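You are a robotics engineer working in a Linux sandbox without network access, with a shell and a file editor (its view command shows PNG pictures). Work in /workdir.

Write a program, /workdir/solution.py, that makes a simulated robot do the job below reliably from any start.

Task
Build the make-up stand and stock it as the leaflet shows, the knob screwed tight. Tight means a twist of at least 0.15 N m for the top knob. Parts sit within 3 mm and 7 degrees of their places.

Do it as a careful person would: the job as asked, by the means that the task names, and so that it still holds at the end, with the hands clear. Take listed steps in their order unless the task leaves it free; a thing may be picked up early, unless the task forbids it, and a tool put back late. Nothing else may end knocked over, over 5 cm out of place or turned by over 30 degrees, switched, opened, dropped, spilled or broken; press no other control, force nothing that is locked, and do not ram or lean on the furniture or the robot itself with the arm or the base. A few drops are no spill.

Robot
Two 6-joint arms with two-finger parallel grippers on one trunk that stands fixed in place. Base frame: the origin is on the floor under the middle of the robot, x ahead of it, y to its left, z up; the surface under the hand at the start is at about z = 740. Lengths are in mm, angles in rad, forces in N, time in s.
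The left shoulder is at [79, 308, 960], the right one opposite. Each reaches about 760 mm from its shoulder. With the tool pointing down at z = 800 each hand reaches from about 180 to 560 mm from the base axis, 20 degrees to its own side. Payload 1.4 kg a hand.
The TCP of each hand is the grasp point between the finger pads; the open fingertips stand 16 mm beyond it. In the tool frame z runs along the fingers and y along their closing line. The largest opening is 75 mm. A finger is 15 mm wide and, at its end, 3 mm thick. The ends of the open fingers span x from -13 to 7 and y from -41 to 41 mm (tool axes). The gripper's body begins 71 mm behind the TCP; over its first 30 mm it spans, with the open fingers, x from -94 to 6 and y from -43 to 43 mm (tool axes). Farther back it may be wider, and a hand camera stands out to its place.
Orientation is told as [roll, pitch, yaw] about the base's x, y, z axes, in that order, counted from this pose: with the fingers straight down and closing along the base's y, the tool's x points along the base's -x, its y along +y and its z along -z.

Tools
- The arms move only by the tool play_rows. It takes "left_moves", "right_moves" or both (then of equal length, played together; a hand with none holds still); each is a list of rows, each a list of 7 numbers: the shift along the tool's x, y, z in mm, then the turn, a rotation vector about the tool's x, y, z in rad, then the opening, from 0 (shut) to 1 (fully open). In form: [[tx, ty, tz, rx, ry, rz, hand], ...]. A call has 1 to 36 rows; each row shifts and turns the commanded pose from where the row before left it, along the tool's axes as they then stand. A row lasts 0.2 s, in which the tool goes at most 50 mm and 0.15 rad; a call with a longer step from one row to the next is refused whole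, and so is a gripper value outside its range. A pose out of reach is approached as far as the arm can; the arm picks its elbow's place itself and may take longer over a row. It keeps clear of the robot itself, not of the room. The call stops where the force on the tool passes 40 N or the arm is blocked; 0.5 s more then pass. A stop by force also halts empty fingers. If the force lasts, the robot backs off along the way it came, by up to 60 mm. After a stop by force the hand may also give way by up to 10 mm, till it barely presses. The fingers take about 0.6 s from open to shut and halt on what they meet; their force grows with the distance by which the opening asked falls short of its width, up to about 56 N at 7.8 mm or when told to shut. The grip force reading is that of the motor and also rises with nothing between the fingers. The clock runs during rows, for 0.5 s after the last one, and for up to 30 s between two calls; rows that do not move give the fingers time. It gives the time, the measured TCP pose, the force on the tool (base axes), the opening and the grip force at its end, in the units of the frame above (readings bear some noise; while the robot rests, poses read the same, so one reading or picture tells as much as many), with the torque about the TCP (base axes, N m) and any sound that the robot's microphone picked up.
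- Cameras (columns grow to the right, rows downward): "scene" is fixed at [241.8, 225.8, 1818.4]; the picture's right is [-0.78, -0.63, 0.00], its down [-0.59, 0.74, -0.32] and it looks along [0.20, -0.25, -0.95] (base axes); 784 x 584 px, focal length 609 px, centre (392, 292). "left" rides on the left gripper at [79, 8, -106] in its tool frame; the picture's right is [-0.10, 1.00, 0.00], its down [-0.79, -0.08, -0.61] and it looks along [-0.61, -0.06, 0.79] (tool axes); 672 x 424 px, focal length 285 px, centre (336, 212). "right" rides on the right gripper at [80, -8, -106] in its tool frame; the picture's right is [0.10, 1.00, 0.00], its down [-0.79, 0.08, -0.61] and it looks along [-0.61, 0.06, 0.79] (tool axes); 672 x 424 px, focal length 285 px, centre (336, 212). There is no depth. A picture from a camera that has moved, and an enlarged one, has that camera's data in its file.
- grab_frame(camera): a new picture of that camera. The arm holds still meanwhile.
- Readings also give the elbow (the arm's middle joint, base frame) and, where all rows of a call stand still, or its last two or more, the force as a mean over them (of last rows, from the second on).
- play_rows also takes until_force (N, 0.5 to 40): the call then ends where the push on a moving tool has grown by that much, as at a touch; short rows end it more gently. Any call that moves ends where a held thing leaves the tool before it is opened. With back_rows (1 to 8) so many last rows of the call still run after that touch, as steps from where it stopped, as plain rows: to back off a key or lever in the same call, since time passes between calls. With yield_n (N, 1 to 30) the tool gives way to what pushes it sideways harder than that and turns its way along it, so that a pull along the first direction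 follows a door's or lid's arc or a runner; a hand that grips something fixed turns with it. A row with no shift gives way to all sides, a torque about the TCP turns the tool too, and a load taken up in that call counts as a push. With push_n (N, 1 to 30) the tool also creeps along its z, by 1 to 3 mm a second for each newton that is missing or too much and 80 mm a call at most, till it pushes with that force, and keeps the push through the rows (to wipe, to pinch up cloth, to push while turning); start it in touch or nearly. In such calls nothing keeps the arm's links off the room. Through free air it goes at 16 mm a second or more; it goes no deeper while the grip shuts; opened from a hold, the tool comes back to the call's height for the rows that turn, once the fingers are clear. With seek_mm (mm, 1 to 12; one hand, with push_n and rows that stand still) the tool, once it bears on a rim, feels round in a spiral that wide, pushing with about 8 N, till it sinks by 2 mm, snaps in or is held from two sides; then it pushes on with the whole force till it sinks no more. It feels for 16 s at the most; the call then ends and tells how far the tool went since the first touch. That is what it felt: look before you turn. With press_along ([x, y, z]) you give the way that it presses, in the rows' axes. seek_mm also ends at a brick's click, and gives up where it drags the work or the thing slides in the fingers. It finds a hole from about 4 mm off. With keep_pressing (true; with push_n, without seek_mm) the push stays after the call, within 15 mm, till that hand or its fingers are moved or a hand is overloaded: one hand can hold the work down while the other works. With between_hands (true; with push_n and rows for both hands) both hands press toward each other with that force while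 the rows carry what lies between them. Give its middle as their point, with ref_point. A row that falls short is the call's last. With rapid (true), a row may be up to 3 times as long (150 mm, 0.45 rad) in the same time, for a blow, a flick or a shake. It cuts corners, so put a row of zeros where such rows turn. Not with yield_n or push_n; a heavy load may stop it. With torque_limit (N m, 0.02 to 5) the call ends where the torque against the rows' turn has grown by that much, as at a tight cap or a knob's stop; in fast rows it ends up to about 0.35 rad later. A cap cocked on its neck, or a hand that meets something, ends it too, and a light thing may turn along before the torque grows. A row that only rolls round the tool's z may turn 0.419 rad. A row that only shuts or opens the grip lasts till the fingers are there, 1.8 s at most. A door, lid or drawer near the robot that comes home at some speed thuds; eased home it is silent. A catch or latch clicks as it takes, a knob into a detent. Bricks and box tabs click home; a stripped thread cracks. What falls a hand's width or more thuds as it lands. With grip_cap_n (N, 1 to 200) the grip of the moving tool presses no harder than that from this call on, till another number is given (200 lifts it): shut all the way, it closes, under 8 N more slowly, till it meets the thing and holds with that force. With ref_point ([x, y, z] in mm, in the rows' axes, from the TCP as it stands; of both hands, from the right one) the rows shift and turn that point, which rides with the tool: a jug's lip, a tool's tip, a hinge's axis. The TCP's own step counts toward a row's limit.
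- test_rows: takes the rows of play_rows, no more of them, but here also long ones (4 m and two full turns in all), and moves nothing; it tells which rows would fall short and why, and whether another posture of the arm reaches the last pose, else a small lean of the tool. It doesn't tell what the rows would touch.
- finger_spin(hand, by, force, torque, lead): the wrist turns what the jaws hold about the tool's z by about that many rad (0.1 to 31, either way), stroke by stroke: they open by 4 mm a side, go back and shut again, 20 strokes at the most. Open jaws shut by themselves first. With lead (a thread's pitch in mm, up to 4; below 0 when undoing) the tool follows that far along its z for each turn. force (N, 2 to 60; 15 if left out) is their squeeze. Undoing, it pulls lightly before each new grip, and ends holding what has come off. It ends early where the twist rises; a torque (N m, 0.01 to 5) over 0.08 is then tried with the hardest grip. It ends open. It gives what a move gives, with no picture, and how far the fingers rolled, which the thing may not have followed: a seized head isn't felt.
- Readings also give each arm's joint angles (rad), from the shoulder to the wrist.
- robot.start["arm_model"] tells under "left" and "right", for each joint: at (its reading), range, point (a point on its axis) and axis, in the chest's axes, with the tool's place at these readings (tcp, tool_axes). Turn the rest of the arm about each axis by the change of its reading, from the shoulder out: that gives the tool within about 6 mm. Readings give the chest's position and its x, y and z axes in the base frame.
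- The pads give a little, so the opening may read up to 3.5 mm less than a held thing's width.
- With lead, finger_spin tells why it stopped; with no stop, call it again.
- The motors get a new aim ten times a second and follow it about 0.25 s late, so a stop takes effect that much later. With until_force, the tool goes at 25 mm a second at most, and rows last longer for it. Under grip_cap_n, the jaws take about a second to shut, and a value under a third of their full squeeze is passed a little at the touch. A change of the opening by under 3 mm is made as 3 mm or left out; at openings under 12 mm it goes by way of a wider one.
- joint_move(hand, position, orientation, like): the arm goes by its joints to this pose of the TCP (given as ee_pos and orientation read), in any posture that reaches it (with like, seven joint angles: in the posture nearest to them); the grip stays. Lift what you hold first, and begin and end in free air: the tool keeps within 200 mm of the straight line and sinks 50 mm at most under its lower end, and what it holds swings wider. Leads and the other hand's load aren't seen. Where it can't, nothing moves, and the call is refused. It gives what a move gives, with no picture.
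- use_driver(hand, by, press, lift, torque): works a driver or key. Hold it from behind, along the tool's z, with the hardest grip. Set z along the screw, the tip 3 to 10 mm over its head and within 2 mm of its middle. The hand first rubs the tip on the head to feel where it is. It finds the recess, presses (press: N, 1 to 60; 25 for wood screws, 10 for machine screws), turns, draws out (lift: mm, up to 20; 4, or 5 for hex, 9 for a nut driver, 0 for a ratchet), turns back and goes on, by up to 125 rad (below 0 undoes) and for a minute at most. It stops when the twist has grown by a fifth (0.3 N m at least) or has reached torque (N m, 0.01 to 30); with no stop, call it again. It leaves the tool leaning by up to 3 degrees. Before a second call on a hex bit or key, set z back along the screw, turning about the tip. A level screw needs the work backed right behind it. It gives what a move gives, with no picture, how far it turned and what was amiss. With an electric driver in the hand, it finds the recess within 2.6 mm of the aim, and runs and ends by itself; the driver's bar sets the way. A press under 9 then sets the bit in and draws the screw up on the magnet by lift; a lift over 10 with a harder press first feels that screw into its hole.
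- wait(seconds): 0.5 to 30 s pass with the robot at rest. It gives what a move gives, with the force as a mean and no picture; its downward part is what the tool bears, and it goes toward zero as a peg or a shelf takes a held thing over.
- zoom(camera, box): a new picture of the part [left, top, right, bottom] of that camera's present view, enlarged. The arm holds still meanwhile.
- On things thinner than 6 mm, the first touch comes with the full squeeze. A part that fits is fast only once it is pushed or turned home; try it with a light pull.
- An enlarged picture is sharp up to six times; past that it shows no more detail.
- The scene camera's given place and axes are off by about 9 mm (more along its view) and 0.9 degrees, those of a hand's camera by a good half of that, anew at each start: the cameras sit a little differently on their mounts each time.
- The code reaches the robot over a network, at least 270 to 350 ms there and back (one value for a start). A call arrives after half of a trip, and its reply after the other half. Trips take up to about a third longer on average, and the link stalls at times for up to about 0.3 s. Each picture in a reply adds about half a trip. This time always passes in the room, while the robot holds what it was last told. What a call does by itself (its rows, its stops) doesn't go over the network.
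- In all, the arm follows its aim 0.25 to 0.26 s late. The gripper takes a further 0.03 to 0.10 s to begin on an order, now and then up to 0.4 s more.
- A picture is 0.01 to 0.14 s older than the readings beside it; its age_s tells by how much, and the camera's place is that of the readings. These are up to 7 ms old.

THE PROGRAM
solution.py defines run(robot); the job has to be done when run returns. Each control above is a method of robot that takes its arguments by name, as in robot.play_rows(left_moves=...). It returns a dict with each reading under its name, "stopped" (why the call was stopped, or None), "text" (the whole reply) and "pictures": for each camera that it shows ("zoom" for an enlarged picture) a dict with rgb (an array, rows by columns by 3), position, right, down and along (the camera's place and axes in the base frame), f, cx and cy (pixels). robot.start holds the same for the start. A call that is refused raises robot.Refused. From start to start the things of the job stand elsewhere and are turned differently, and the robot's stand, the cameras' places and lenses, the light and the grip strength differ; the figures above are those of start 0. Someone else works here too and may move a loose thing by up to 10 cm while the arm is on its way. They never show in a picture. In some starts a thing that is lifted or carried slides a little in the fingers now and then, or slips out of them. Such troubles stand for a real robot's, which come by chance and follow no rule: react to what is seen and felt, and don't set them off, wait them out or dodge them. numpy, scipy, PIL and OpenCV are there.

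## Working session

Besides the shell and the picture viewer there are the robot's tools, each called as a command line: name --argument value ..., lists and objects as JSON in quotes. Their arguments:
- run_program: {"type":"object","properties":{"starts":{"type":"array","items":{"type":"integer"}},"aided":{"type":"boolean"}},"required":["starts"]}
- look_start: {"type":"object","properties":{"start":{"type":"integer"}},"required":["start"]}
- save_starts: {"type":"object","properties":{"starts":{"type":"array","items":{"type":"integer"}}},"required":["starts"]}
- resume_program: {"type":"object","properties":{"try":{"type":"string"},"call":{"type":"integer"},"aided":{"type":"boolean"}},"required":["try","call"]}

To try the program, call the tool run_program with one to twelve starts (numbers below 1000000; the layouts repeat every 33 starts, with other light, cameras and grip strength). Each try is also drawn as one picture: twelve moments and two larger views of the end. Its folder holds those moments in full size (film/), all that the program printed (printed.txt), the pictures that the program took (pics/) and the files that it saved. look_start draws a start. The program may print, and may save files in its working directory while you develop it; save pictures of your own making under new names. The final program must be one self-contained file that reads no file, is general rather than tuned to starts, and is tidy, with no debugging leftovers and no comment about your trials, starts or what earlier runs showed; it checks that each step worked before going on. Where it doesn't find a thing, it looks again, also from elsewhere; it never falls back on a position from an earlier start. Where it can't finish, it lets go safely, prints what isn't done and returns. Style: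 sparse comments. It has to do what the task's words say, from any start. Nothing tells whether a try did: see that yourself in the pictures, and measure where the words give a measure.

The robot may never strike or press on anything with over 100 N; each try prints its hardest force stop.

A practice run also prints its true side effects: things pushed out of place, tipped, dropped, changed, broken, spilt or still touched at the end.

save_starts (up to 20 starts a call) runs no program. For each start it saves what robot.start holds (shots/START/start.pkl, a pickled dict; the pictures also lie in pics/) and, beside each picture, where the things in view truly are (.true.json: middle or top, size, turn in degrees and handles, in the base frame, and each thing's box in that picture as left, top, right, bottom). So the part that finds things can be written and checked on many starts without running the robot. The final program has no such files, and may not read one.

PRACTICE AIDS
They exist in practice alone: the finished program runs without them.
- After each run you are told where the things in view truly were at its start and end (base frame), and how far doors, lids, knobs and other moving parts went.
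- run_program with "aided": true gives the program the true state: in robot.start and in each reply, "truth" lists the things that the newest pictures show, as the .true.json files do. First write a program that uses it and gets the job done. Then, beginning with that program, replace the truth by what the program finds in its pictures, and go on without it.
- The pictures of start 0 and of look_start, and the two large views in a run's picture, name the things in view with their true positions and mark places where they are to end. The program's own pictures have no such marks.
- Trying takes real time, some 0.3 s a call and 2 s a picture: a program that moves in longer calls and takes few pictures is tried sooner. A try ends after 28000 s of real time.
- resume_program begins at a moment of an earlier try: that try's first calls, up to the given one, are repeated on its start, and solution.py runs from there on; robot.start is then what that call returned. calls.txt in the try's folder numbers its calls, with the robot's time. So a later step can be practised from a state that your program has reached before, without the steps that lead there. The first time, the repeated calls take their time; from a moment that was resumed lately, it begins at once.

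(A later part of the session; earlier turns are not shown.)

```bash
cd /workdir; cat src/vis.py
```

```text
from copy import copy
from functools import cached_property, lru_cache
from itertools import permutations

import cv2
import numpy as np
from kin import *

CHANNELS = {"light": (1 / 3, 1 / 3, 1 / 3), "green": (-1, 2, -1), "red": (1.2, -1.2, 0), "gold": (0.6, 0.6, -1.2),
            "mint": (-2.2, 2.2, 0)}
NAMES = list(CHANNELS)
CUBE = np.array([(x, y, z) for x in (-1, 1) for y in (-1, 1) for z in (-1, 1)], float)
# Ranges of brightness, red over green and green over blue.
TINTS = {"white": ((1.15, 9), (-0.1, 0.1), (-0.1, 0.1)), "pink": ((0.25, 9), (0.09, 0.6), (-0.1, 0.16)),
         "red": ((0, 1.2), (0.5, 9), (-0.2, 0.18)), "navy": ((0, 0.6), (-0.25, 0.15), (-9, -0.05)),
         "gold": ((0.2, 9), (0.04, 0.45), (0.17, 9)), "green": ((0.15, 9), (-9, -0.07), (0.03, 9))}


class View:
    """One picture with its lens; T is the camera's given pose, mask marks what the robot hides."""

    def __init__(self, pic, white=None):
        self.rgb = np.asarray(pic["rgb"])
        self.h, self.w = self.rgb.shape[:2]
        self.f = float(pic["f"])
        self.c = np.array([pic["cx"], pic["cy"]], float) - 0.5
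        axes = np.array([pic["right"], pic["down"], pic["along"]], float).T
        self.T = pose(Rot.from_matrix(axes).as_matrix(), pic["position"])
        self.mask = np.zeros((self.h, self.w), np.uint8)
        img = self.rgb.astype(np.float32)
        if white is None:
            px = img[::4, ::4].reshape(-1, 3)
            px = px[px.sum(1) >= np.median(px.sum(1))]
            white = np.median(px / (px.mean(1, keepdims=True) + 1), 0) + 1e-3
        self.white = white
        self.img = img / np.float32(white)
        small = cv2.resize(self.img.mean(2), None, fx=0.125, fy=0.125, interpolation=cv2.INTER_AREA)
        self.level = cv2.resize(cv2.GaussianBlur(small, (0, 0), 2.5), (self.w, self.h)) + 10
        self.grey = np.median(small) + 1
        self.cache = {}

    def project(self, pts):
        pts = np.asarray(pts, float)
        return pts[..., :2] / np.maximum(pts[..., 2:], 1.0) * self.f + self.c

    def ray(self, uv):
        uv = np.asarray(uv, float)
        return np.concatenate([(uv - self.c) / self.f, np.ones(uv.shape[:-1] + (1,))], -1)

    def shows(self, pts, margin=3, masked=True):
        u, v = self.project(pts).T
        ok = (pts[:, 2] > 15) & (u > margin) & (v > margin) & (u < self.w - 1 - margin) & (v < self.h - 1 - margin)
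        if masked:
            ok[ok] = self.mask[v[ok].round().astype(int), u[ok].round().astype(int)] == 0
        return ok

    def cover(self, pts, grow):
        """Masks the hull of these points, widened by grow mm."""
        pts = pts[pts[:, 2] > 10]
        if len(pts) > 2:
            hull = cv2.convexHull(np.clip(self.project(pts), -9000, 9000).astype(np.int32))
            cv2.fillConvexPoly(self.mask, hull, 1)
            cv2.polylines(self.mask, [hull], True, 1, int(2 * grow * self.f / np.median(pts[:, 2])) + 3)

    def bared(self, pts):
        """A copy in which the hull of these points is not masked."""
        view = copy(self)
        view.mask = cv2.fillConvexPoly(self.mask.copy(), cv2.convexHull(np.clip(self.project(pts), -9000, 9000).round().astype(np.int32)), 0)
        return view

    def blot(self, pts, radii):
        for (u, v), z, r in zip(np.clip(self.project(pts), -9000, 9000), pts[:, 2], radii):
            if z > r + 5:
                cv2.circle(self.mask, (int(u), int(v)), int(r * self.f / z) + 1, 1, -1)

    def tinted(self, pixels, tint):
        r, g, b = np.moveaxis(pixels, -1, 0)
        mean = (r + g + b) / 3
        values = (mean / self.grey, (r - g) / (mean + 8), (g - b) / (mean + 8))
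        return np.all([(lo < v) & (v < hi) for v, (lo, hi) in zip(values, TINTS[tint])], 0)

    def stains(self, tint, known):
        """Middles and areas of the patches of a colour, outside the hulls of the known sets of points."""
        blank = copy(self)
        blank.mask = self.mask.copy()
        for pts in known:
            blank.cover(pts, 2)
        found = np.uint8(self.tinted(cv2.GaussianBlur(self.img, (0, 0), 1.2), tint) & (blank.mask == 0))
        found = cv2.morphologyEx(cv2.morphologyEx(found, cv2.MORPH_OPEN, np.ones((3, 3))), cv2.MORPH_CLOSE, np.ones((11, 11)))
        _, _, stats, middles = cv2.connectedComponentsWithStats(found)
        return zip(middles[1:], stats[1:, cv2.CC_STAT_AREA])

    def slopes(self, k, blur):
        if (k, blur) not in self.cache:
            img = self.img @ np.float32(CHANNELS[NAMES[k]])
            img = cv2.GaussianBlur(np.maximum(img, 0) if NAMES[k] == "mint" else img, (0, 0), blur)
            self.cache[k, blur] = cv2.merge(
                [cv2.Sobel(img, cv2.CV_32F, *d) * (blur * 2.5 / 8) / self.level for d in ((1, 0), (0, 1))])
        return self.cache[k, blur]


def sample(img, uv):
    uv = uv.astype(np.float32)
    return cv2.remap(img, uv[..., 0], uv[..., 1], cv2.INTER_LINEAR, borderMode=cv2.BORDER_CONSTANT)


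def table(n, *cols):
    return np.hstack([np.broadcast_to(np.atleast_2d(c), (n, np.atleast_2d(c).shape[1])) for c in cols]).astype(float)


class Shape:
    """Solids, and edges across which a colour channel falls (sign 1), rises (-1) or just changes (0)."""

    def __init__(self, channel="light", sign=1, period=None, soft=0.0):
        self.tubes, self.boxes, self.flanks = [], [], []
        self.marks, self.corners = np.zeros((0, 11)), np.zeros((0, 15))
        self.period, self.soft, self.rough, self.patches = period, soft, None, []
        self.ink(channel, sign)

    def ink(self, channel, sign=1):
        self.pen = (NAMES.index(channel), sign)

    def edge(self, pts, along, out, face, fillet):
        """With a second face, the edge counts only where it forms the outline."""
        if face is None:
            self.marks = np.vstack([self.marks, table(len(pts), pts, along, out, self.pen)])
        else:
            self.corners = np.vstack([self.corners, table(len(pts), pts, along, out, self.pen, face, fillet)])

    def circle(self, r, z, out=1, face=None, fillet=0.0, at=(0, 0), n=None):
        n = n or int(np.clip(r * 1.5, 24, 90))
        a = (np.arange(n) + 0.5) * 2 * np.pi / n
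        u = np.c_[np.cos(a), np.sin(a), 0 * a]
        self.edge(u * r + (*at, z), np.cross(UP, u), u * out if np.isscalar(out) else out + 1e-3 * u,
                  face and face * UP, fillet)

    def line(self, a, b, out, n=5, face=None, fillet=0.0):
        a, b = np.asarray(a, float), np.asarray(b, float)
        t = np.linspace(0.12, 0.88, n)[:, None]
        self.edge(a + t * (b - a), (b - a) / norm(b - a), out, face, fillet)

    def square(self, half, z, out=1):
        for k in range(4):
            R = rz(k * np.pi / 2)
            self.line(R @ (half, -half, z), R @ (half, half, z), R[:, 0] * out, 7)

    def tube(self, r, z0, z1, bore=0.0, at=(0, 0)):
        self.tubes.append((*at, z0, z1, r, bore))

    def cup(self, r, z, bore, at=(0, 0)):
        self.tube(r, 0, z, bore, at)
        self.circle(r, z, at=at)
        self.circle(bore, z, -1, at=at)

    def drum(self, r, z0, z1, foot=None, head=None, n=10):
        """A round solid with its flanks, and the outline of each end for which a fillet is given."""
        self.tube(r, z0, z1)
        self.flanks.append((z0 + 0.12 * (z1 - z0), z1 - 0.12 * (z1 - z0), r, self.pen, n))
        for z, face, fillet in ((z0, -1, foot), (z1, 1, head)):
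            if fillet is not None:
                self.circle(r, z, face=face, fillet=fillet, n=max(28, int(r * 1.5)))

    def box(self, middle, half, R=None):
        self.boxes.append((pose(R, middle), np.asarray(half, float)))

    def block(self, middle, half, fillet=0.0, gap=5.0, foot=True):
        """A box with its outline."""
        self.box(middle, half)
        E = np.eye(3)
        for i, j, k in ((0, 1, 2), (1, 2, 0), (2, 0, 1)):
            for a, b in ((1, 1), (1, -1), (-1, 1), (-1, -1)):
                p = middle + a * half[j] * E[j] + b * half[k] * E[k]
                if foot or p[2] >= middle[2]:
                    self.line(p - half[i] * E[i], p + half[i] * E[i], a * E[j], max(3, int(2 * half[i] / gap + 0.3)),
                              b * E[k], fillet)

    def patch(self, tint, r, z0, z1=None):
        """Colour of a round side from z0 to z1, or of a level top at z0."""
        u = rz(np.arange(16) * np.pi / 8)[:, :, 0]
        if z1 is None:
            self.patches.append((tint, np.vstack([u * r, u * r / 2]) + z0 * UP, np.tile(UP, (32, 1))))
        else:
            self.patches.append((tint, np.vstack([u * r + z * UP for z in np.linspace(z0, z1, 4)]), np.tile(u, (4, 1))))

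    @cached_property
    def bounds(self):
        """Radius and height of an upright cylinder that holds the solids."""
        rims = [(np.hypot(x, y) + r, z1) for x, y, _, z1, r, _ in self.tubes]
        for T, half in self.boxes:
            rims += [(np.hypot(x, y), z) for x, y, z in apply(T, CUBE * half)]
        return np.max(rims, 0)

    @cached_property
    def points(self):
        return np.vstack([self.marks[:, :3], self.corners[:, :3]])

    @cached_property
    def skin(self):
        pts = self.points[np.linspace(0, len(self.points) - 1, 50).astype(int)]
        return np.vstack([pts, pts * (1, 1, 0)])

    def outline(self, eye):
        """Rows of point, direction, outward, channel and sign as seen from eye, and which of them exist."""
        C = self.corners
        a, b, fillet = C[:, 6:9], C[:, 11:14], C[:, 14:]
        n = np.cross(C[:, 3:6], eye - C[:, :3] + fillet * (a + b))
        n *= np.sign((n * (a + b)).sum(1, keepdims=True)) / (norm(n)[:, None] + 1e-9)
        rows = [self.marks, np.c_[C[:, :3] + fillet * (n - a - b), C[:, 3:6], n, C[:, 9:11]]]
        for z0, z1, r, pen, count in self.flanks:
            for side in (-1, 1):
                turn = np.arctan2(eye[1], eye[0]) + side * np.arccos(min(r / (np.hypot(*eye[:2]) + 1e-9), 1.0))
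                u = rz(turn)[:, 0]
                rows.append(table(count, u * r + np.linspace(z0, z1, count)[:, None] * UP, UP, u, pen))
        E = np.vstack(rows)
        real = np.ones(len(E), bool)
        real[len(self.marks):][:len(C)] = np.minimum((n * a).sum(1), (n * b).sum(1)) > 0
        return E, real

    def hides(self, pts, eye, grow=0.0):
        d = eye - pts
        length = norm(d)
        d = d / length[:, None]
        d = np.where(np.abs(d) < 1e-9, 1e-9, d)
        hit = np.zeros(len(pts), bool)
        for T, half in self.boxes:
            p, v = (pts - T[:3, 3]) @ T[:3, :3], d @ T[:3, :3] + 1e-12
            a, b = (-half - grow - p) / v, (half + grow - p) / v
            hit |= np.minimum(np.maximum(a, b).min(1), length) - np.maximum(np.minimum(a, b).max(1), 0) > 0.4
        flat = d[:, 0] ** 2 + d[:, 1] ** 2
        for x, y, z0, z1, r, bore in self.tubes:
            p = pts[:, :2] - (x, y)
            mid = -(p * d[:, :2]).sum(1) / flat
            miss = (p * p).sum(1) - mid ** 2 * flat
            a, b = (z0 - grow - pts[:, 2]) / d[:, 2], (z1 + grow - pts[:, 2]) / d[:, 2]
            lo, hi = np.maximum(np.minimum(a, b), 0), np.minimum(np.maximum(a, b), length)

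            def chord(radius):
                w = np.sqrt(np.maximum(radius ** 2 - miss, 0) / flat)
                return np.maximum(np.minimum(hi, mid + w) - np.maximum(lo, mid - w), 0)

            hit |= chord(r + grow - 0.15) - (chord(bore - grow) if bore else 0) > 0.4
        return hit

    def distance(self, pts):
        """Signed distance from the solids."""
        best = np.full(len(pts), np.inf)
        gaps = [np.abs((pts - T[:3, 3]) @ T[:3, :3]) - half for T, half in self.boxes]
        for x, y, z0, z1, r, bore in self.tubes:
            rho = np.hypot(pts[:, 0] - x, pts[:, 1] - y)
            gaps.append(np.c_[np.maximum(rho - r, bore - rho if bore else -r), np.maximum(z0 - pts[:, 2], pts[:, 2] - z1)])
        for g in gaps:
            best = np.minimum(best, norm(np.maximum(g, 0)) + np.minimum(g.max(1), 0))
        return best


def seen_edges(view, shape, T, screens=()):
    """Edges of a shape at T (camera axes) that nothing hides."""
    eye = inv(T)[:3, 3]
    E, real = shape.outline(eye)
    E = E[real & view.shows(apply(T, E[:, :3]))]
    E = E[~shape.hides(E[:, :3], eye, -shape.soft)]
    for other, U, grow in screens:
        if len(E):
            E = E[~other.hides(apply(inv(U) @ T, E[:, :3]), inv(U)[:3, 3], grow)]
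    return E


def colour(view, shape, T, screens=()):
    """How well the picture shows the shape's colours, from 0 to 1."""
    eye, shares = inv(T)[:3, 3], []
    for tint, pts, out in shape.patches:
        P = apply(T, pts)
        ok = view.shows(P) & (((eye - pts) * out).sum(1) > 0.25 * norm(eye - pts)) & ~shape.hides(pts, eye, -1.0)
        for other, U, grow in screens:
            ok &= ~other.hides(apply(inv(U), P), inv(U)[:3, 3], grow)
        if ok.sum() >= 4:
            shares.append(view.tinted(sample(view.img, view.project(P[ok])[:, None]), tint).mean())
    return np.mean(shares) if shares else 0.5 if shape.patches else 1.0


def in_picture(view, E, T):
    P = apply(T, E[:, :3])
    uv = view.project(P)
    along = view.project(P + 0.1 * E[:, 3:6] @ T[:3, :3].T) - uv
    out = view.project(P + 0.1 * E[:, 6:9] @ T[:3, :3].T) - uv
    n = np.c_[-along[:, 1], along[:, 0]] / (norm(along)[:, None] + 1e-9)
    return P, uv, n * np.where((n * out).sum(1) < 0, -1, 1)[:, None]


def strength(view, E, n, uv, blur):
    """How much each edge shows at the pixels uv (edges by trials), from 0 to 1."""
    out = np.zeros(uv.shape[:2], np.float32)
    for k in np.unique(E[:, 9]).astype(int):
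        m = E[:, 9] == k
        g = sample(view.slopes(k, blur), uv[m])
        nx, ny, sign = (a.astype(np.float32)[:, None] for a in (n[m, 0], n[m, 1], E[m, 10]))
        fall = -(g[..., 0] * nx + g[..., 1] * ny)
        fall = np.where(sign == 0, np.abs(fall), np.maximum(fall * sign, 0))
        fall *= (fall ** 2 / (g[..., 0] ** 2 + g[..., 1] ** 2 + 1e-6)) ** 2
        out[m] = fall / (fall + 0.12)
    return out


def match(view, E, T, reach, blur):
    """For each edge the offset of the best nearby step in the picture along its normal, and its weight."""
    P, uv, n = in_picture(view, E, T)
    step = blur * 0.7
    s = np.arange(-np.ceil(reach / step) - 1, np.ceil(reach / step) + 2) * step
    g = strength(view, E, n, uv[:, None] + n[:, None] * s[:, None], blur)
    a, b, c = g[:, :-2], g[:, 1:-1], g[:, 2:]
    peak = np.where((b >= a) & (b > c), b, 0) * np.exp(-(s[1:-1] / reach) ** 2)
    i, k = np.arange(len(E)), peak.argmax(1)
    a, b, c = a[i, k], b[i, k], c[i, k]
    off = s[1:-1][k] + step * np.clip(0.5 * (a - c) / np.minimum(a - 2 * b + c, -1e-9), -0.5, 0.5)
    return P, uv, n, off, np.where(peak[i, k] > 0.05, b, 0)


def pixel_rates(view, pts, T, n):
    """Pixels along n by which points of a shape move for each unit of its twist."""
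    P = apply(T, pts)
    J = np.c_[n, -(n * P[:, :2]).sum(1) / P[:, 2]] * (view.f / P[:, 2:]) @ T[:3, :3]
    return np.c_[J, np.cross(pts, J)]


Fit = namedtuple("Fit", "T quality count info")


def fit(view, shape, T, prior, spread, screens=(), reaches=(5, 3, 2, 2)):
    """Pose of a shape (camera axes) from its edges; spread is the prior's covariance. All edges may lie a bit outward."""
    W = np.zeros((7, 7))
    W[:6, :6], W[6, 6] = np.linalg.inv(spread), (0.25 + 0.1 * view.f / T[2, 3]) ** -2
    swell = 0.0
    for reach in reaches:
        E = seen_edges(view, shape, T, screens)
        if not len(E):
            return Fit(T, 0.0, 0, np.zeros((6, 6)))
        P, uv, n, off, w = match(view, E, T, reach, 1.0 if reach <= 4 else 1.6)
        goal = uv + n * off[:, None]
        for _ in range(3):
            r = ((goal - view.project(apply(T, E[:, :3]))) * n).sum(1) - swell
            J = np.c_[pixel_rates(view, E[:, :3], T, n), np.ones(len(E))]
            k = w / (1 + (r / (0.4 * reach)) ** 2) ** 2 / (0.4 * reach) ** 2
            H = J.T @ (J * k[:, None]) + W
            step = np.linalg.solve(H, J.T @ (k * r) + W @ np.r_[offset(T, prior), -swell])
            T, swell = nudge(T, step[:6]), swell + step[6]
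    good = (np.abs(r) < 1.2 + 0.15 * view.f / P[:, 2]) & (w > 0.15)
    return Fit(T, good.mean(), len(good), (H - W)[:6, :6] - np.outer(H[6, :6], H[6, :6]) / H[6, 6])


def search(view, shape, poses, reach, screens=(), step=2.0, most=200):
    """Slides each pose over the picture by up to reach pixels; gives (score, pose), best first."""
    s = np.arange(-np.ceil(reach / step), np.ceil(reach / step) + 1) * step
    shifts = np.stack(np.meshgrid(s, s), -1).reshape(-1, 2)
    results = []
    for T in poses:
        E = seen_edges(view, shape, T, screens)
        if len(E) < 8:
            continue
        E = E[np.linspace(0, len(E) - 1, min(len(E), most)).astype(int)]
        P, uv, n = in_picture(view, E, T)
        score = strength(view, E, n, uv[:, None] + shifts, max(1.0, 0.6 * step)).sum(0) / (len(E) + 6)
        k = score.argmax()
        centre = P.mean(0)
        moved = T.copy()
        moved[:3, 3] += view.ray(view.project(centre) + shifts[k]) * centre[2] - centre
        results.append((float(score[k]), moved))
    return sorted(results, key=lambda r: -r[0])


def register(view, shape, prior, spread, screens=(), grain=2.0):
    """Fits a shape after trying out the shifts, and the two other motions, that its spread allows."""
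    E = seen_edges(view, shape, prior, screens)
    if len(E) < 10:
        return Fit(prior, 0.0, 0, np.zeros((6, 6)))
    values, axes = np.linalg.eigh(spread)
    L = axes * np.sqrt(np.maximum(values, 0))
    _, _, n = in_picture(view, E, prior)
    du, dv = (pixel_rates(view, E[:, :3], prior, np.tile(e, (len(E), 1))) @ L for e in np.eye(2))
    reach = 3 * max(norm(du.mean(0)), norm(dv.mean(0)))
    _, sizes, ways = np.linalg.svd((n[:, :1] * (du - du.mean(0)) + n[:, 1:] * (dv - dv.mean(0))) / np.sqrt(len(E)), False)
    counts = np.minimum((2.5 * sizes[:2] / (1.5 * grain) + 0.3).astype(int), (8, 2))
    starts = [prior]
    if reach > 4 or counts.any():
        grid = np.stack(np.meshgrid(*(np.arange(-k, k + 1) * 2.5 / (k + 0.5) for k in counts)), -1).reshape(-1, 2)
        found = search(view, shape, nudge(prior, grid @ ways[:2] @ L.T), min(reach, 120), screens, max(grain, reach / 22))
        starts = [T for score, T in found[:3] if score > 0.85 * found[0][0]] or starts
    fits = [fit(view, shape, T, prior, spread, screens, (7, 5, 3, 2, 2) if reach > 20 else (5, 3, 2, 2)) for T in starts]
    return max(fits, key=lambda f: f.quality - 0.004 * surprise(offset(prior, f.T), spread))


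def surprise(x, spread):
    return x @ np.linalg.solve(spread, x)


def scan(view, shape, camera, low, high, z, yaws=(0.0,), step=2.0, most=90):
    """Tries a shape all over a level rectangle; gives (score, pose in the world), best first."""
    V, results = inv(camera), []
    blocks = [(np.asarray(low, float), np.asarray(high, float))]
    while blocks:
        low, high = blocks.pop()
        middle = np.r_[(low + high) / 2, z]
        far = norm(middle - camera[:3, 3])
        k = (high - low).argmax()
        if high[k] - low[k] > max(0.16 * far, 30):
            blocks += [(low, np.where(np.arange(2) == k, middle[:2], high)), (np.where(np.arange(2) == k, middle[:2], low), high)]
            continue
        pitch = max(step * far / view.f, 2.0)
        xs, ys = (np.arange(a + pitch / 2, b + pitch / 2, pitch) for a, b in zip(low, high))
        grid = np.stack(np.meshgrid(xs, ys, [z], indexing="ij"), -1).reshape(-1, 3)
        shifts = ((grid - middle) @ V[:3, :3].T).astype(np.float32)
        for yaw in yaws:
            T = V @ pose(rz(yaw), middle)
            E, real = shape.outline(inv(T)[:3, 3])
            E = E[real & (apply(T, E[:, :3])[:, 2] > 20)]
            E = E[~shape.hides(E[:, :3], inv(T)[:3, 3], -shape.soft)]
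            if len(E) < 8 or not view.shows(apply(T, E[:, :3]), -60, False).any():
                continue
            E = E[np.linspace(0, len(E) - 1, min(len(E), most)).astype(int)]
            P, _, n = in_picture(view, E, T)
            uv = view.project(P[:, None] + shifts)
            clear = sample(1 - view.mask, uv)
            score = (strength(view, E, n, uv, min(round(0.6 * pitch * view.f / far, 0), 3.0)) * clear).sum(0) / (0.7 * clear.sum(0) + 0.3 * len(E))
            score = score.reshape(len(xs), len(ys)).astype(np.float32)
            peaks = np.flatnonzero(score >= cv2.dilate(score, np.ones((7, 7), np.uint8)))
            for i in peaks[np.argsort(-score.flat[peaks])][:4]:
                results.append((float(score.flat[i]), pose(rz(yaw), grid[i])))
    return sorted(results, key=lambda r: -r[0])
```

```bash
cd /workdir; cat src/plan.py; cat src/rig.py src/draw.py; cat tmp/i2.py
```

```text
from world import *

# T is the tool's pose in the thing's frame; the fingers open by spare on each side, and by half of it to let go.
Grasp = namedtuple("Grasp", "T width spare merit")
Move = namedtuple("Move", "score thing seat hand grasp pick")

ROOMY = 40.0
BACK = 50.0
SHORT_BACK = 36.0
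LIFT = 28.0
HOVER = 15.0
EASY = 24.0
TIPPED = pose(ry(6 * DEG), (-1.6, 0, 3.6))
FIRST_TURN = np.array([-12, -24, -36, -48]) * DEG


class Seat:
    """A place at T in the parent, or on the table. A thing enters from mouth above it, maybe tipped, and ends at rest in it."""

    def __init__(self, parent, T, mouth, tipped=False, rest=np.eye(4)):
        self.parent, self.T, self.mouth, self.tipped, self.rest = parent, T, mouth, tipped, rest

    def pose(self):
        return self.parent.pose() @ self.T if self.parent else self.T


def leaning(at, width, spare, leans, yaw=0.0, merit=0.0, short=0.0):
    return [Grasp(backed(pose(tool_axes(yaw, lean * DEG), at), short), width, spare, merit - (lean / 25) ** 2) for lean in leans]


def round_grasps(z, width, spare, tip):
    """The last ones hold with the fingertips alone, to reach farthest."""
    return leaning(z * UP, width, spare, (0, 15, 25, 34, 42, 49)) + leaning(tip * UP, width, spare, (50, 54, 57), merit=-5, short=9)


def lying_grasps(at, width, spare, depth, leans, yaw=0.0):
    """For a thing on its side; the fingertips go down by depth past its middle."""
    return [leaning(at, width, spare, [lean], yaw, short=max(16 + (4.6 * abs(np.cos(lean * DEG)) - depth) / abs(np.sin(lean * DEG)), 0))[0]
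            ._replace(merit=-5) for lean in leans]


def tipped_grasps(head, foot, length, depth):
    """By the head, to stand a round thing up or turn it; by the foot, if it is upside down; and from end to end."""
    ends = [backed(pose(np.array([[0, 0, 1], [s, 0, 0], [0, s, 0]]), length / 2 * UP), max(20.6 - 1.41 * depth, 0)) for s in (-1, 1)]
    return (lying_grasps(head[0] * UP, head[1], 7, depth, (-42, -48, -55, -70, -90, 50, 56, 63, 90, 110, 126, 138))
            + lying_grasps(foot[0] * UP, foot[1], 7, depth, (-127, 138))
            + [Grasp(T, length, min((75 - length) / 2, 7), -9) for T in ends])


def backed(T, way):
    return T @ pose(None, np.multiply.outer(way, -UP))


GRASPS = {
    "jar": round_grasps(33, 39, 7, 31),
    "varnish": round_grasps(57, 16.4, 8, 55),
    "lipstick": round_grasps(60, 20, 8, 56),
    "knob": round_grasps(28, 28, 7, 25),
    "small tier": leaning(23.5 * UP, 28, 6, (0, 15, 25, 35, 42, 48))
    + [g for a in (-30, 30) for g in leaning(23.5 * UP, 38, 5, (40, 48), a * DEG, -12)],
    "large tier": [g for a in (-21 * DEG, 21 * DEG) for side in (-1, 1)
                   for g in leaning(rz(a) @ (86, 0, 23), 4, 6, (0, 15, 25, 33, 40), a + side * QUARTER)],
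    "panel": [g for x in (-14, 0, 14) for g in leaning((x, 0, 63), 5, 7, (0, 15, 22, 28, 34, 40, 50), merit=-abs(x) / 20)]
    + leaning(66 * UP, 69, 3, (15, 25, 33, 40, 47), QUARTER),
    "base": leaning(111 * UP, 12, 6, (10, 22, 32, 42)),
}

# More grasps, for things that have fallen.
RESCUES = {
    "jar": tipped_grasps((31, 39), (7, 38.6), 38, 15),
    "varnish": tipped_grasps((55, 16.4), (10, 26.6), 68, 10),
    "lipstick": tipped_grasps((57, 20), (12, 20), 72, 7.5),
    "knob": tipped_grasps((24, 28), (6, 21.4), 30, 11),
    "panel": lying_grasps(66 * UP, 69, 3, 1.9, (-40, -47, -54, -70, -90, 50, 56, 63, 90), QUARTER)
    + leaning(66 * UP, 69, 3, (-30, -15, 0), QUARTER, -3)
    + [g._replace(merit=-5) for x, leans in ((-22, (35, 55, 63)), (0, (-35, -18)), (22, (-35, -52, -60)))
       for g in leaning((x, 0, 63), 5, 7, leans)],
}


def grasps(kind):
    return GRASPS[kind] + RESCUES.get(kind, [])


def seats(world, kind):
    def four(parent, radius, first, mouth):
        return [Seat(world.one(parent), pose(rz(first + k * QUARTER)) @ pose(None, (radius, 0, 4)), mouth, kind == "panel")
                for k in range(4)]

    if kind in ("large tier", "small tier", "knob"):
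        z = {"large tier": 14, "small tier": 94, "knob": 120}[kind]
        return [Seat(world.one("base"), pose(None, z * UP), 132 - z)]
    return four(*{"panel": ("large tier", 48.5, 0, 16.5), "jar": ("large tier", 56, QUARTER / 2, 5),
                  "varnish": ("small tier", 53, 0, 13.5), "lipstick": ("small tier", 53, QUARTER / 2, 13.5)}[kind])


def turns(shape):
    """The turns after which a shape is the same."""
    T = pose(rz(np.arange(0, 2 * np.pi - 0.01, shape.period or 12 * DEG)))
    return np.vstack([T, T @ pose(rx(np.pi), 76 * UP)]) if shape is SHAPES["panel"] else T


def between(q0, q1, step=0.03):
    return np.linspace(q0, q1, int(np.abs(q1 - q0).max() / step) + 2)


def glide(A, B, count):
    """Poses on the level from A to B."""
    t = np.linspace(0, 1, count)
    return pose(rz(t * wrap(heading(B) - heading(A))) @ A[:3, :3], A[:3, 3] + np.outer(t, B[:3, 3] - A[:3, 3]))


def travel(T):
    """The way between successive poses, with a turn counted by the sweep of the hand."""
    x = offset(T[:-1], T[1:])
    return np.maximum(norm(x[:, :3]), 320 * norm(x[:, 3:]))


HAND_BALLS = np.array([(0, 0, -10, 35), (-25, 0, -80, 62), (-70, 0, -82, 48), (10, 0, -135, 52), (87, 0, -115, 27)], float)
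# Ways out of a place: straight up by so much, then to a point (outward, sideways, up).
DETOURS = [[(0, (-pull, 0, h)) for h in (20, 50, 100, 150, 200) for pull in (0, 0.35 * h + 10, h + 50)] + [(100, (-70, 0, 130))],
           [(rise, (out, side, rise + h)) for rise in (0, 30, 60, 90, 110) for out in (20, -40, -120) for side in (-80, 0, 80)
            for h in (10, 70)]]
TRUNK = Shape()
TRUNK.box((20, 0, 838), (145, 425, 52))
TRUNK.tube(60, 800, 1900, at=(-40, 0))
for side in SIDE:
    TRUNK.tube(72, 880, 1000, at=shoulder(side)[:2])


def trunk_room(pts, radii):
    return (np.minimum(TRUNK.distance(pts.reshape(-1, 3)).reshape(pts.shape[:-1]), 700 - np.abs(pts[..., 1])) - radii).min(-1)


def reach(name, stations):
    """Scores rows of poses by how easily the arm takes all of them."""
    q, margin = solve(name, stations)
    margin, twist = margin.min(0), (q[0, ..., 4] - QUARTER) ** 2 + 0.6 * q[0, ..., 5] ** 2
    free = trunk_room(apply(stations[[0, -2]], HAND_BALLS[:, :3]), HAND_BALLS[:, 3]).min(0) > 4
    return q, np.where(free & (margin > 0.025), 20 - 0.3 / np.maximum(margin, 0.025) - twist, -np.inf)


def worth_of(score):
    return score + np.where(score > EASY, 100, 50)


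def pairings(worth, seat_count):
    """Each way to give the things seats, as keys of worth."""
    things = list({thing: 0 for thing, _ in worth})
    return [[pair for pair in zip(things, order) if pair in worth]
            for order in permutations(range(max(seat_count, len(things))), len(things))]


class Planner:
    """Chooses grasps and ways that are in reach and touch nothing."""

    def __init__(self, world):
        self.world, self.ground, self.failed = world, None, []

    def gaps(self, pts, radii, skip):
        """Clearance of balls, given for several postures, from the things and the table, which fingertips may graze."""
        gaps = pts[..., 2] - TABLE - np.where(radii > 0, radii, -2)
        centres = pts.mean(1)
        span = norm(pts - centres[:, None]).max() + radii.max() + ROOMY
        for t in self.world.things:
            if t not in skip and not t.lost:
                rows = np.flatnonzero(norm(centres - t.middle()) < t.size() + span)
                i, k = np.nonzero(((pts[rows] - t.middle()) ** 2).sum(-1) < (t.size() + radii + ROOMY) ** 2)
                if len(i):
                    i = rows[i]
                    gaps[i, k] = np.minimum(gaps[i, k], t.shape.distance(apply(inv(t.pose()), pts[i, k])) - radii[k])
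        return np.minimum(gaps.min(1), ROOMY)

    def hand_room(self, T, gap, skip, load=None):
        grip = gripper_balls(gap) if load is None else np.vstack([gripper_balls(gap), np.c_[load, np.zeros(len(load))]])
        return self.gaps(apply(T, grip[:, :3]), grip[:, 3] + np.clip(-grip[:, 2] / 25 - 0.6, 0, 2), skip)

    def room(self, name, q, gap, skip=(), load=None):
        """Clearance of the arm, and of the points that it carries, at each posture."""
        frames = forward(name, q)
        pts, radii = link_balls(frames)
        return np.min([self.hand_room(frames[-1], gap, skip, load), self.gaps(pts[:, 9:], radii[9:] + 4, skip),
                       trunk_room(pts[:, 9:], radii[9:]), trunk_room(apply(frames[-1], HAND_BALLS[:, :3]), HAND_BALLS[:, 3])], 0)

    def rate(self, name, T, lifts, gap, width, skip):
        """Scores grasp poses by the reach and the clearance on the way back along the fingers and straight up.

        Without a hand's name only the gripper's clearance counts."""
        stations = np.array([backed(T, b) for b in (0, 14, 30, BACK)] + [raised(T, h) for h in lifts])
        q, score = reach(name, stations) if name else (None, np.zeros(len(T)))
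        clear = np.where(score > -np.inf, ROOMY, 0.0)
        for k, S in enumerate(stations):
            ok, opening = clear > 1.5, gap if k < 4 else width
            if ok.any():
                room = self.room(name, q[k, ok], opening, skip) if name and k == 0 else self.hand_room(S[ok], opening, skip)
                clear[ok] = np.minimum(clear[ok], room)
        return np.where(clear > 1.5, score - 14 / np.maximum(clear, 1.5), -np.inf)

    def picks(self, thing, name, grasp):
        T = thing.pose() @ turns(thing.shape) @ grasp.T
        return T, self.rate(name, T, (LIFT,), grasp.width + 2 * grasp.spare, grasp.width, [thing])

    def places(self, thing, name, grasp, seat, skip=()):
        T = seat.pose() @ seat.rest @ turns(thing.shape) @ grasp.T
        lifts = np.r_[np.arange(12, seat.mouth + 6, 25), seat.mouth + HOVER]
        score = self.rate(name, T, lifts, grasp.width + grasp.spare, grasp.width, [thing, *skip])
        if seat.tipped:
            entry = seat.pose() @ TIPPED @ turns(thing.shape) @ grasp.T
            score = np.minimum(score, self.rate(name, entry, lifts, grasp.width, grasp.width, [thing, *skip])) - 3
        if thing.kind == "knob" and seat.parent:
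            score = np.min([np.roll(score, k) for k in range(len(FIRST_TURN) + 1)], 0)
        return T, score

    def opening(self, T, thing, grasp):
        """How far the fingers can open to let go at T."""
        stations = backed(T, np.array([0, 14, 30.0]))
        gaps = [min(round(grasp.width + k * grasp.spare), 75) for k in (1, 1.5, 2, 3)]
        return max(gaps, key=lambda gap: min((gap - grasp.width) / 2, self.hand_room(stations, gap, [thing]).min() + 1.5))

    def sweep(self, knob, name, grasp):
        """The headings, in clockwise order, through which a hand can turn the knob on its stud."""
        place = knob.pose()[:3, 3]
        out = place - shoulder(name)
        angles = np.arctan2(out[1], out[0]) + np.arange(100, -101, -5) * DEG
        T = pose(rz(angles), place) @ grasp.T
        q, margin = solve(name, np.array([T, backed(T, SHORT_BACK)]))
        ok = np.r_[False, (margin.min(0) > 0.1) & (self.room(name, q[0], grasp.width + 24, [knob]) > 7), False]
        return max((angles[a:b] for a, b in np.flatnonzero(np.diff(ok)).reshape(-1, 2)), key=len, default=angles[:0])

    def options(self, things):
        """For each hand and grasp, the things that it can take, with the best score and pose."""
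        found = {}
        for thing in things:
            for name in SIDE:
                for k, grasp in enumerate(grasps(thing.kind) if thing.astray() else GRASPS[thing.kind]):
                    T, score = self.picks(thing, name, grasp)
                    merit = grasp.merit - 5 * sum(m.thing is thing and m.hand == name and m.grasp is grasp for m in self.failed)
                    if score.max() > -np.inf:
                        found.setdefault((name, k), []).append((thing, score.max() + merit, T[score.argmax()]))
        return found

    def moves(self, options, free):
        """The best pairing of things with seats, as far as it can be done now."""
        best = {}
        for (name, k), takes in options.items():
            grasp = grasps(takes[0][0].kind)[k]
            for n, seat in enumerate(free):
                ease = self.places(takes[0][0], name, grasp, seat)[1].max()
                for thing, score, T in takes:
                    if score + ease > best.get((thing, n), (-np.inf,))[0]:
                        best[thing, n] = Move(score + ease, thing, seat, name, grasp, T)
        return max(([best[pair] for pair in way] for way in pairings(best, len(free))),
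                   key=lambda moves: sum(worth_of(m.score) for m in moves))

    def mark_ground(self):
        """The table is known to reach at least as far as things stand on it."""
        feet = [apply(t.pose(), t.shape.skin)[:, :2] for t in self.world.things if t.kind != "leaflet"]
        self.ground = cv2.convexHull(np.float32(np.vstack(feet)))

    def spots(self, inset, step):
        grid = np.mgrid[260:700:step, -520:521:step, TABLE:TABLE + 1].reshape(3, -1).T
        return grid[[cv2.pointPolygonTest(self.ground, (x, y), True) > inset for x, y, _ in grid]]

    def openness(self, pts, skip):
        """How far points on the table are from the things, on the level."""
        room = [t.shape.distance(apply(inv(t.pose()), pts + 9 * UP)) if t.kind in ("leaflet", "rack", "panel") or t.astray()
                else norm((pts - t.middle())[:, :2]) - t.shape.bounds[0] for t in self.world.things if t not in skip and not t.lost]
        return np.min(room, 0)

    def stand_move(self, options, free, least):
        """A shift and turn of the stand after which most of the things can be put in."""
        base = self.world.one("base")
        if self.world.one("small tier").seat or not options:
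            return None
        W, parts = base.pose(), [t for t in self.world.things if t.rides(base)]
        loose, radius = [t for t in self.world.things if t not in parts], max(t.shape.bounds[0] for t in parts)
        here = W[:3, 3]
        need = min(self.openness(here[None], parts)[0] - 1, radius + 14)
        spots = [here] + [p for p in self.spots(45, 25) if 20 < norm(p - here) < 190 and abs(p[1]) < 130
                          and self.openness(np.linspace(here, p, 8), parts).min() > need
                          and self.openness(p[None], parts)[0] > 100]
        goals = np.array([pose(rz(heading(W) + a * DEG), p) for p in spots for a in range(-90, 91, 15)])
        worth = {}
        for (name, k), takes in options.items():
            for n, seat in enumerate(free):
                T, score = self.places(takes[0][0], None, grasps(takes[0][0].kind)[k], seat, loose)
                ok = score > -np.inf
                if ok.any():
                    T = (goals @ inv(W))[:, None] @ T[ok][::1 + ok.sum() // 8]
                    ease = reach(name, np.array([T, raised(T, seat.mouth + HOVER + 12)]))[1].max(1) + score.max()
                    for thing, take, _ in takes:
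                        worth[thing, n] = np.maximum(worth.get((thing, n), 0), worth_of(ease + take))
        value = np.max([sum((worth[pair] for pair in way), np.zeros(len(goals))) for way in pairings(worth, len(free))], 0)
        shift, turn = norm(goals[:, :3, 3] - here), np.abs(wrap(heading(goals) - heading(W)))
        value -= shift / 80 + turn + norm(goals[:, :2, 3] - (400, 0)) / 25
        handles = [(name, grasp, T, score + grasp.merit) for name in SIDE for grasp in GRASPS["base"]
                   for T, score in zip(*self.picks(base, name, grasp)) if score > -np.inf]
        tries = 0
        for g in np.argsort(-value):
            if value[g] < 30 or tries > 8:
                return None
            steps = glide(W, goals[g], 6) @ inv(W)
            rated = [(score + reach(name, raised(steps @ T, 15)[::-1, None])[1][0], name, grasp, T) for name, grasp, T, score in handles]
            score, name, grasp, T = max(rated, key=lambda r: r[0], default=(-np.inf,) * 4)
            if score > 20 and self.room(name, solve(name, steps @ T)[0], 24, parts).min() > 10:
                tries += 1
                base.T = goals[g]
                helps = self.moves(options, free)
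                base.T = W
                if any(m.score > least for m in helps):
                    return Move(score, base, Seat(None, goals[g], 0), name, grasp, T)

    def stops(self, thing):
        """Free places where a thing can stand for a while."""
        if thing.kind == "panel":
            rack = self.world.one("rack")
            return [Seat(rack, slot, 14) for k, slot in enumerate(RACK_SLOTS) if k not in self.world.racked()]
        spots = self.spots(thing.shape.bounds[0], 30)
        clear = self.openness(spots, [thing]) - thing.shape.bounds[0]
        found = []
        for name in SIDE:
            far = norm((spots - shoulder(name))[:, :2])
            ranks = np.argsort(np.abs(far - 440) + np.abs(spots[:, 1]) / 2 - 2 * np.minimum(clear, 60))
            found += [Seat(None, pose(rz(heading(thing.pose())), spots[k]), 0) for k in ranks[clear[ranks] > 18][:8]]
        return found

    def beds(self, thing):
        """Free places where a thing can lie on its side, turned every way."""
        R = ry(QUARTER) @ rz(QUARTER * (thing.kind == "panel"))
        rest = pose(R, (-thing.shape.bounds[1] / 2, 0, -(thing.shape.points @ R[2]).min()))
        spots = self.spots(50, 30)
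        spots = spots[self.openness(spots, [thing]) > thing.size() + 25]
        found = []
        for name in SIDE:
            out = spots - shoulder(name)
            for k in np.argsort(np.abs(norm(out[:, :2]) - 330) - np.minimum(self.openness(spots, [thing]), 130))[:3]:
                found += [Seat(None, pose(rz(np.arctan2(out[k, 1], out[k, 0]) + a * QUARTER), spots[k]), 0, rest=rest) for a in range(4)]
        return found

    def relay(self, options, stops, rating, least):
        """Puts a thing down where the rating of its options is higher than least."""
        best = None
        for thing in {t: 0 for takes in options.values() for t, _, _ in takes}:
            mine = {key: [take for take in takes if take[0] is thing] for key, takes in options.items()}
            home = thing.parent, thing.T
            for stop in stops(thing):
                for there in self.moves({key: takes for key, takes in mine.items() if takes}, [stop]):
                    thing.parent, thing.T = stop.parent, stop.T @ stop.rest
                    onward = rating(self.options([thing]))
                    thing.parent, thing.T = home
                    if onward > least:
                        best, least = there, onward + 1
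            if best:
                return best

    def rescue(self, thing, free):
        """The next move for a fallen thing: into a seat, else upright to a stop, else one that leads there."""
        def best(options, places):
            return max((m for place in places for m in self.moves(options, [place])), key=lambda m: m.score, default=None)

        def righting(options):
            move = best(options, stops + free)
            return move.score + 20 if move else max((takes[0][1] for (_, k), takes in options.items() if k in seatable), default=-np.inf)

        options, stops = self.options([thing]), self.stops(thing)
        stops = stops[::1 + len(stops) // 6]
        seated, stood = best(options, free), best(options, stops)
        if seated or stood:
            return seated if not stood or seated and seated.score > stood.score - 6 else stood
        move = self.stand_move(options, free, -np.inf)
        if move or thing.kind not in RESCUES:
            return move
        seatable = [k for k, g in enumerate(grasps(thing.kind)) if any(self.places(thing, None, g, s)[1].max() > -np.inf for s in free)]
        return self.relay(options, self.beds, righting, righting(options) + 2)

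    def next_move(self, things, free):
        """The move to make next: into a seat if that is easy, else one that makes it so."""
        def seating(options):
            return max((m.score for m in self.moves(options, free)), default=-np.inf)

        def by_faces(options):
            return max((takes[0][1] for (_, k), takes in options.items() if grasps("panel")[k].width < 60), default=-np.inf)

        for move in (self.rescue(thing, free) for thing in things if thing.astray()):
            if move:
                return move
        things = [thing for thing in things if not thing.astray()]
        if not things:
            return None
        options = self.options(things)
        moves = self.moves(options, free)
        easy = [m for m in moves if m.score > EASY]
        if easy:
            return min(easy, key=lambda m: m.score)
        best = max(moves, key=lambda m: m.score, default=None)
        least = best.score + 4 if best else -np.inf
        move = self.stand_move(options, free, least)
        if things[0].kind == "panel":
            return move or best or self.relay(options, self.stops, by_faces, by_faces(options) + 1)
        return move or self.relay(options, self.stops, seating, least) or best

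    def cost(self, name, q, gap, skip, load, floor):
        clear = self.room(name, q, gap, skip, load)
        if clear.min() < floor:
            return np.inf
        T = forward(name, q)[-1]
        lowest = apply(T, np.vstack([16 * UP, load]))[..., 2].min(1)
        risk = (np.maximum(ROOMY - clear, 0) / (np.maximum(clear, 0) + 4)) ** 2 + np.clip((TABLE + 90 - lowest) / 20, 0, 1.5)
        return travel(T) @ (1 + risk[1:])

    def route(self, name, q0, q1, gap, skip, load):
        """Postures from q0 to q1: straight to a high point, by the joints to another, and straight down; or None."""
        for corners in DETOURS:
            way = self.route_over(name, q0, q1, gap, skip, load, corners)
            if way is not None:
                return way

    def route_over(self, name, q0, q1, gap, skip, load, corners):
        ends = self.room(name, np.array([q0, q1]), gap, skip, load)
        legs = []
        for q, room in zip((q0, q1), ends):
            T = forward(name, q)[-1]
            legs.append([(0.0, q[None])])
            for rise, shift in corners:
                bends = [np.zeros(3), rise * UP, rz(-SIDE[name] * q[0]) @ shift]
                line = np.vstack([bends[0]] + [np.linspace(a, b, int(np.ceil(norm(b - a) / 12)) + 1)[1:] for a, b in zip(bends, bends[1:])])
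                leg, margin = solve(name, pose(None, line) @ T)
                if margin[1:].min() > min(0.02, margin[0]):
                    legs[-1].append((self.cost(name, leg, gap, skip, load, min(4.0, room - 1)), leg))
        pairs = [(c0 + c1, travel(forward(name, between(a[-1], b[-1], 0.2))[-1]).sum(), a, b)
                 for c0, a in legs[0] for c1, b in legs[1] if c0 + c1 < np.inf]
        best, way = np.inf, None
        for both, length, a, b in sorted(pairs, key=lambda p: p[0] + p[1]):
            if both + length >= best:
                break
            total = both + self.cost(name, between(a[-1], b[-1], 0.04), gap, skip, load, min(6.0, ends.min() - 1))
            if total < best:
                best, way = total, np.vstack([a[:-1], between(a[-1], b[-1]), b[-2::-1][:len(b) - 1]])
        return way
"""Development only: logging around the job."""
import pickle,os,time,traceback
import job as J
from job import *
from draw import overlay
np.set_printoptions(precision=1,suppress=True,linewidth=200)
NM={'jar':'night cream jar','varnish':'nail varnish bottle','lipstick':'navy lipstick','panel':'divider panel'}
F=[None];ST={'calls':0,'pics':0,'t':0,'truth':[]}
def log(*a):
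    if F[0] is None: F[0]=open('log.txt','w')
    print(*a,file=F[0],flush=True)
class Proxy:
    def __init__(s,robot): s.r=robot;s.start=robot.start;s.Refused=robot.Refused
    def __getstate__(s): return {}
    def __getattr__(s,name):
        if name.startswith('__'): raise AttributeError(name)
        def call(**kw):
            ST['calls']+=1
            try: r=getattr(s.r,name)(**kw)
            except s.Refused as e: log('REFUSED',name,str(e)[:300]);raise
            ST['t']=r.get('time_s',ST['t'])
            if r.get('truth'): ST['truth']=r['truth']
            if name in('grab_frame','zoom'):
                ST['pics']+=1;ST['pic']=list(r['pictures'].values())[0]
            else:
                h=kw.get('hand') or('left' if 'left_moves' in kw else 'right');o={k:np.round(v,2) for k,v in kw.items() if not k.endswith('moves') and name!='joint_move' and k!='hand'}
                log(f"  c{ST['calls']} t{r['time_s']:.0f} {name[:4]} {h[0]} n{len(kw.get(h+'_moves',()))}",np.array(r[h+'_ee_pos']),'F',np.array(r[h+'_ft_force']),'tz',r[h+'_ft_torque'][2],'gap',r[h+'_finger_gap'],r[h+'_finger_force'],o or '',r['stopped'] or '',*[l for l in r['text'].split('\n') if not l.startswith(('left joints allow','right joints allow','time_s','left_','right_','chest','truth','stopped','stops so far'))])
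            return r
        return call
class TWorld(World):
    def view(s,camera,pic):
        v=super().view(camera,pic);v.items=[];v.notes=[];v.n=ST['pics'];v.cam=camera
        os.makedirs('snap',exist_ok=True);keep=s.lenses
        s.lenses={k:type('L',(),{})and None for k in keep}
        pickle.dump((s,camera,{k:x for k,x in pic.items()},v.white,v.grey),open(f'snap/{v.n:03d}.pkl','wb'));s.lenses=keep
        return v
    def trace(s,view,thing,*a):
        if isinstance(thing,str):
            q,tint,score,T=a
            if q>.42 and tint>.3: view.notes.append(f"?{thing[:3]}:{q:.2f}/{tint:.1f}/{score:.2f}")
            return
        shape,T,S,f,screens=a
        if f.count>=15:
            view.items.append((shape,f.T,screens));d=(view.eye.pose()[:3,:3]@(f.T-T)[:3,3])
            view.notes.append(f"{thing.kind[:3]}{'*' if isinstance(thing.parent,Frame) and not isinstance(thing.parent,Thing) else ''}:{f.quality:.2f}/{f.count}/s{surprise(offset(T,f.T),S):.0f}/d{norm(d):.1f}")
    def flush(s,view):
        if view.notes:
            log(f'  p{view.n}',view.cam,f'f{view.f:.0f}',' '.join(view.notes));view.notes=[]
        im=overlay(view,view.items);im[view.mask>0]=im[view.mask>0]//4*3;os.makedirs('ov',exist_ok=True);cv2.imwrite(f'ov/{view.n:03d}.jpg',im)
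    def look(s,view,things=None):
        r=super().look(view,things);s.flush(view);return r
    def discover(s,patches,*a):
        super().discover(patches,*a)
        for v,_,_ in patches: s.flush(v)
J.World=TWorld
def truth_of(thing):
    tr=ST['truth'];tr=tr['things'] if isinstance(tr,dict) else tr
    c=[x for x in tr if x['name']==NM.get(thing.kind,thing.kind)]
    return min(c,key=lambda x:norm(np.array(x['centre'])-thing.middle())) if c else None
class TJob(Job):
    def say(s,*w):
        log('##',f"c{ST['calls']} t{ST['t']:.0f}",*w)
        if w[0]=='TROUBLE' and not isinstance(w[1],Trouble): log('BUG',traceback.format_exc());print('BUG',w[1])
    def mark(s):
        os.makedirs('ck',exist_ok=True);pickle.dump((s,dict(ST,pic=None)),open(f"ck/{ST['calls']}.pkl",'wb'));log('CHECKPOINT',ST['calls'],'real %.0f'%(time.time()-T0[0]))
T0=[time.time()]
def start(robot,body,resume=None):
    T0[0]=time.time();p=Proxy(robot)
    if resume:
        j,st=pickle.load(open('/workdir/runs/%s/ck/%d.pkl'%resume,'rb'));ST.update(st);j.world.robot=p
        for a in j.arms.values(): a.robot=p
        for t in j.world.things: t.shape=SHAPES[t.kind];t.missed=getattr(t,'missed',0)
        for k,v in j.seats.items():
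            for s in v: s.tipped=k=='panel';s.rest=np.eye(4)
        j.examined=[]
    else: j=TJob(p)
    try: body(j)
    except Exception: log(traceback.format_exc());print(traceback.format_exc()[-200:])
    for h in j.world.hands.values(): log(h.name,np.degrees(h.joints.x[:9]),h.tool.parent.T[:3,3])
    pickle.dump([(t.kind,t.pose()) for t in j.world.things],open('lay.pkl','wb'))
    print('missing',j.world.missing(),'seated',sum(t.seat is not None for t in j.world.things),'real %.0f'%(time.time()-T0[0]),ST['calls'],ST['pics'])
from vis import *
def overlay(view,items,scale=1,base=None):
    img=cv2.resize(view.rgb[:,:,::-1],None,fx=scale,fy=scale,interpolation=cv2.INTER_CUBIC) if base is None else base
    img=np.ascontiguousarray(img)
    for it in items:
        shape,T=it[:2];screens=it[2] if len(it)>2 else ()
        E=seen_edges(view,shape,T,screens)
        if not len(E): continue
        P,uv,n,off,w=match(view,E,T,2,1.0)
        for p,o,k in zip(uv,off,w):
            q=((p+0.5)*scale-0.5)*16
            cv2.circle(img,(int(q[0]),int(q[1])),18,(0,255,0) if abs(o)<1.2 and k>0.12 else (0,0,255),-1,cv2.LINE_AA,4)
    return img
import sys;sys.path.insert(0,'/workdir/src');sys.path.insert(0,'/workdir/tmp')
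from rig import *
from mont import montage
def snap(run,n):
    w,cam,pic,white,grey=pickle.load(open(f'/workdir/runs/{run}/snap/{n:03d}.pkl','rb'))
    class L: pass
    for k in w.lenses: w.lenses[k]=L();w.lenses[k].white=white;w.lenses[k].grey=grey;w.lenses[k].f=609 if k=='scene' else 285
    for t in w.things: t.shape=SHAPES[t.kind]
    w.__class__=World;v=w.view(cam,pic);v.grey=grey
    return w,v
def crop(v,T,lines,half=70,k=4):
    im=np.ascontiguousarray(cv2.resize(v.rgb[:,:,::-1],None,fx=k,fy=k,interpolation=cv2.INTER_CUBIC));al=[]
    for pts,c in lines:
        uv=(v.project(apply(T,pts))+.5)*k-.5;al.append(uv);cv2.polylines(im,[np.int32(uv*16)],True,c,1,cv2.LINE_AA,4)
    c=np.vstack(al).mean(0).astype(int);h=half*k
    return cv2.copyMakeBorder(im,h,h,h,h,0)[c[1]:c[1]+2*h,c[0]:c[0]+2*h]
def ring(r,z): return rz(np.arange(40)*np.pi/20)[:,:,0]*r+z*UP
def sq(h,z): return np.array([(h,h,z),(h,-h,z),(-h,-h,z),(-h,h,z)],float)
if __name__=='__main__':
    ims=[]
    for n in(24,28,34):
        w,v=snap('011_start0',n);t=w.one('large tier');w.measure(v,t);T=t.within(v.eye)[0]
        ims.append(crop(v,T,[(sq(6,104),(0,255,0)),(sq(6,106),(255,0,0)),(ring(4,118),(0,255,0)),(ring(4,120),(255,0,0))],70 if n>24 else 35,4 if n>24 else 8))
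    montage(ims,'a.png',3)
```

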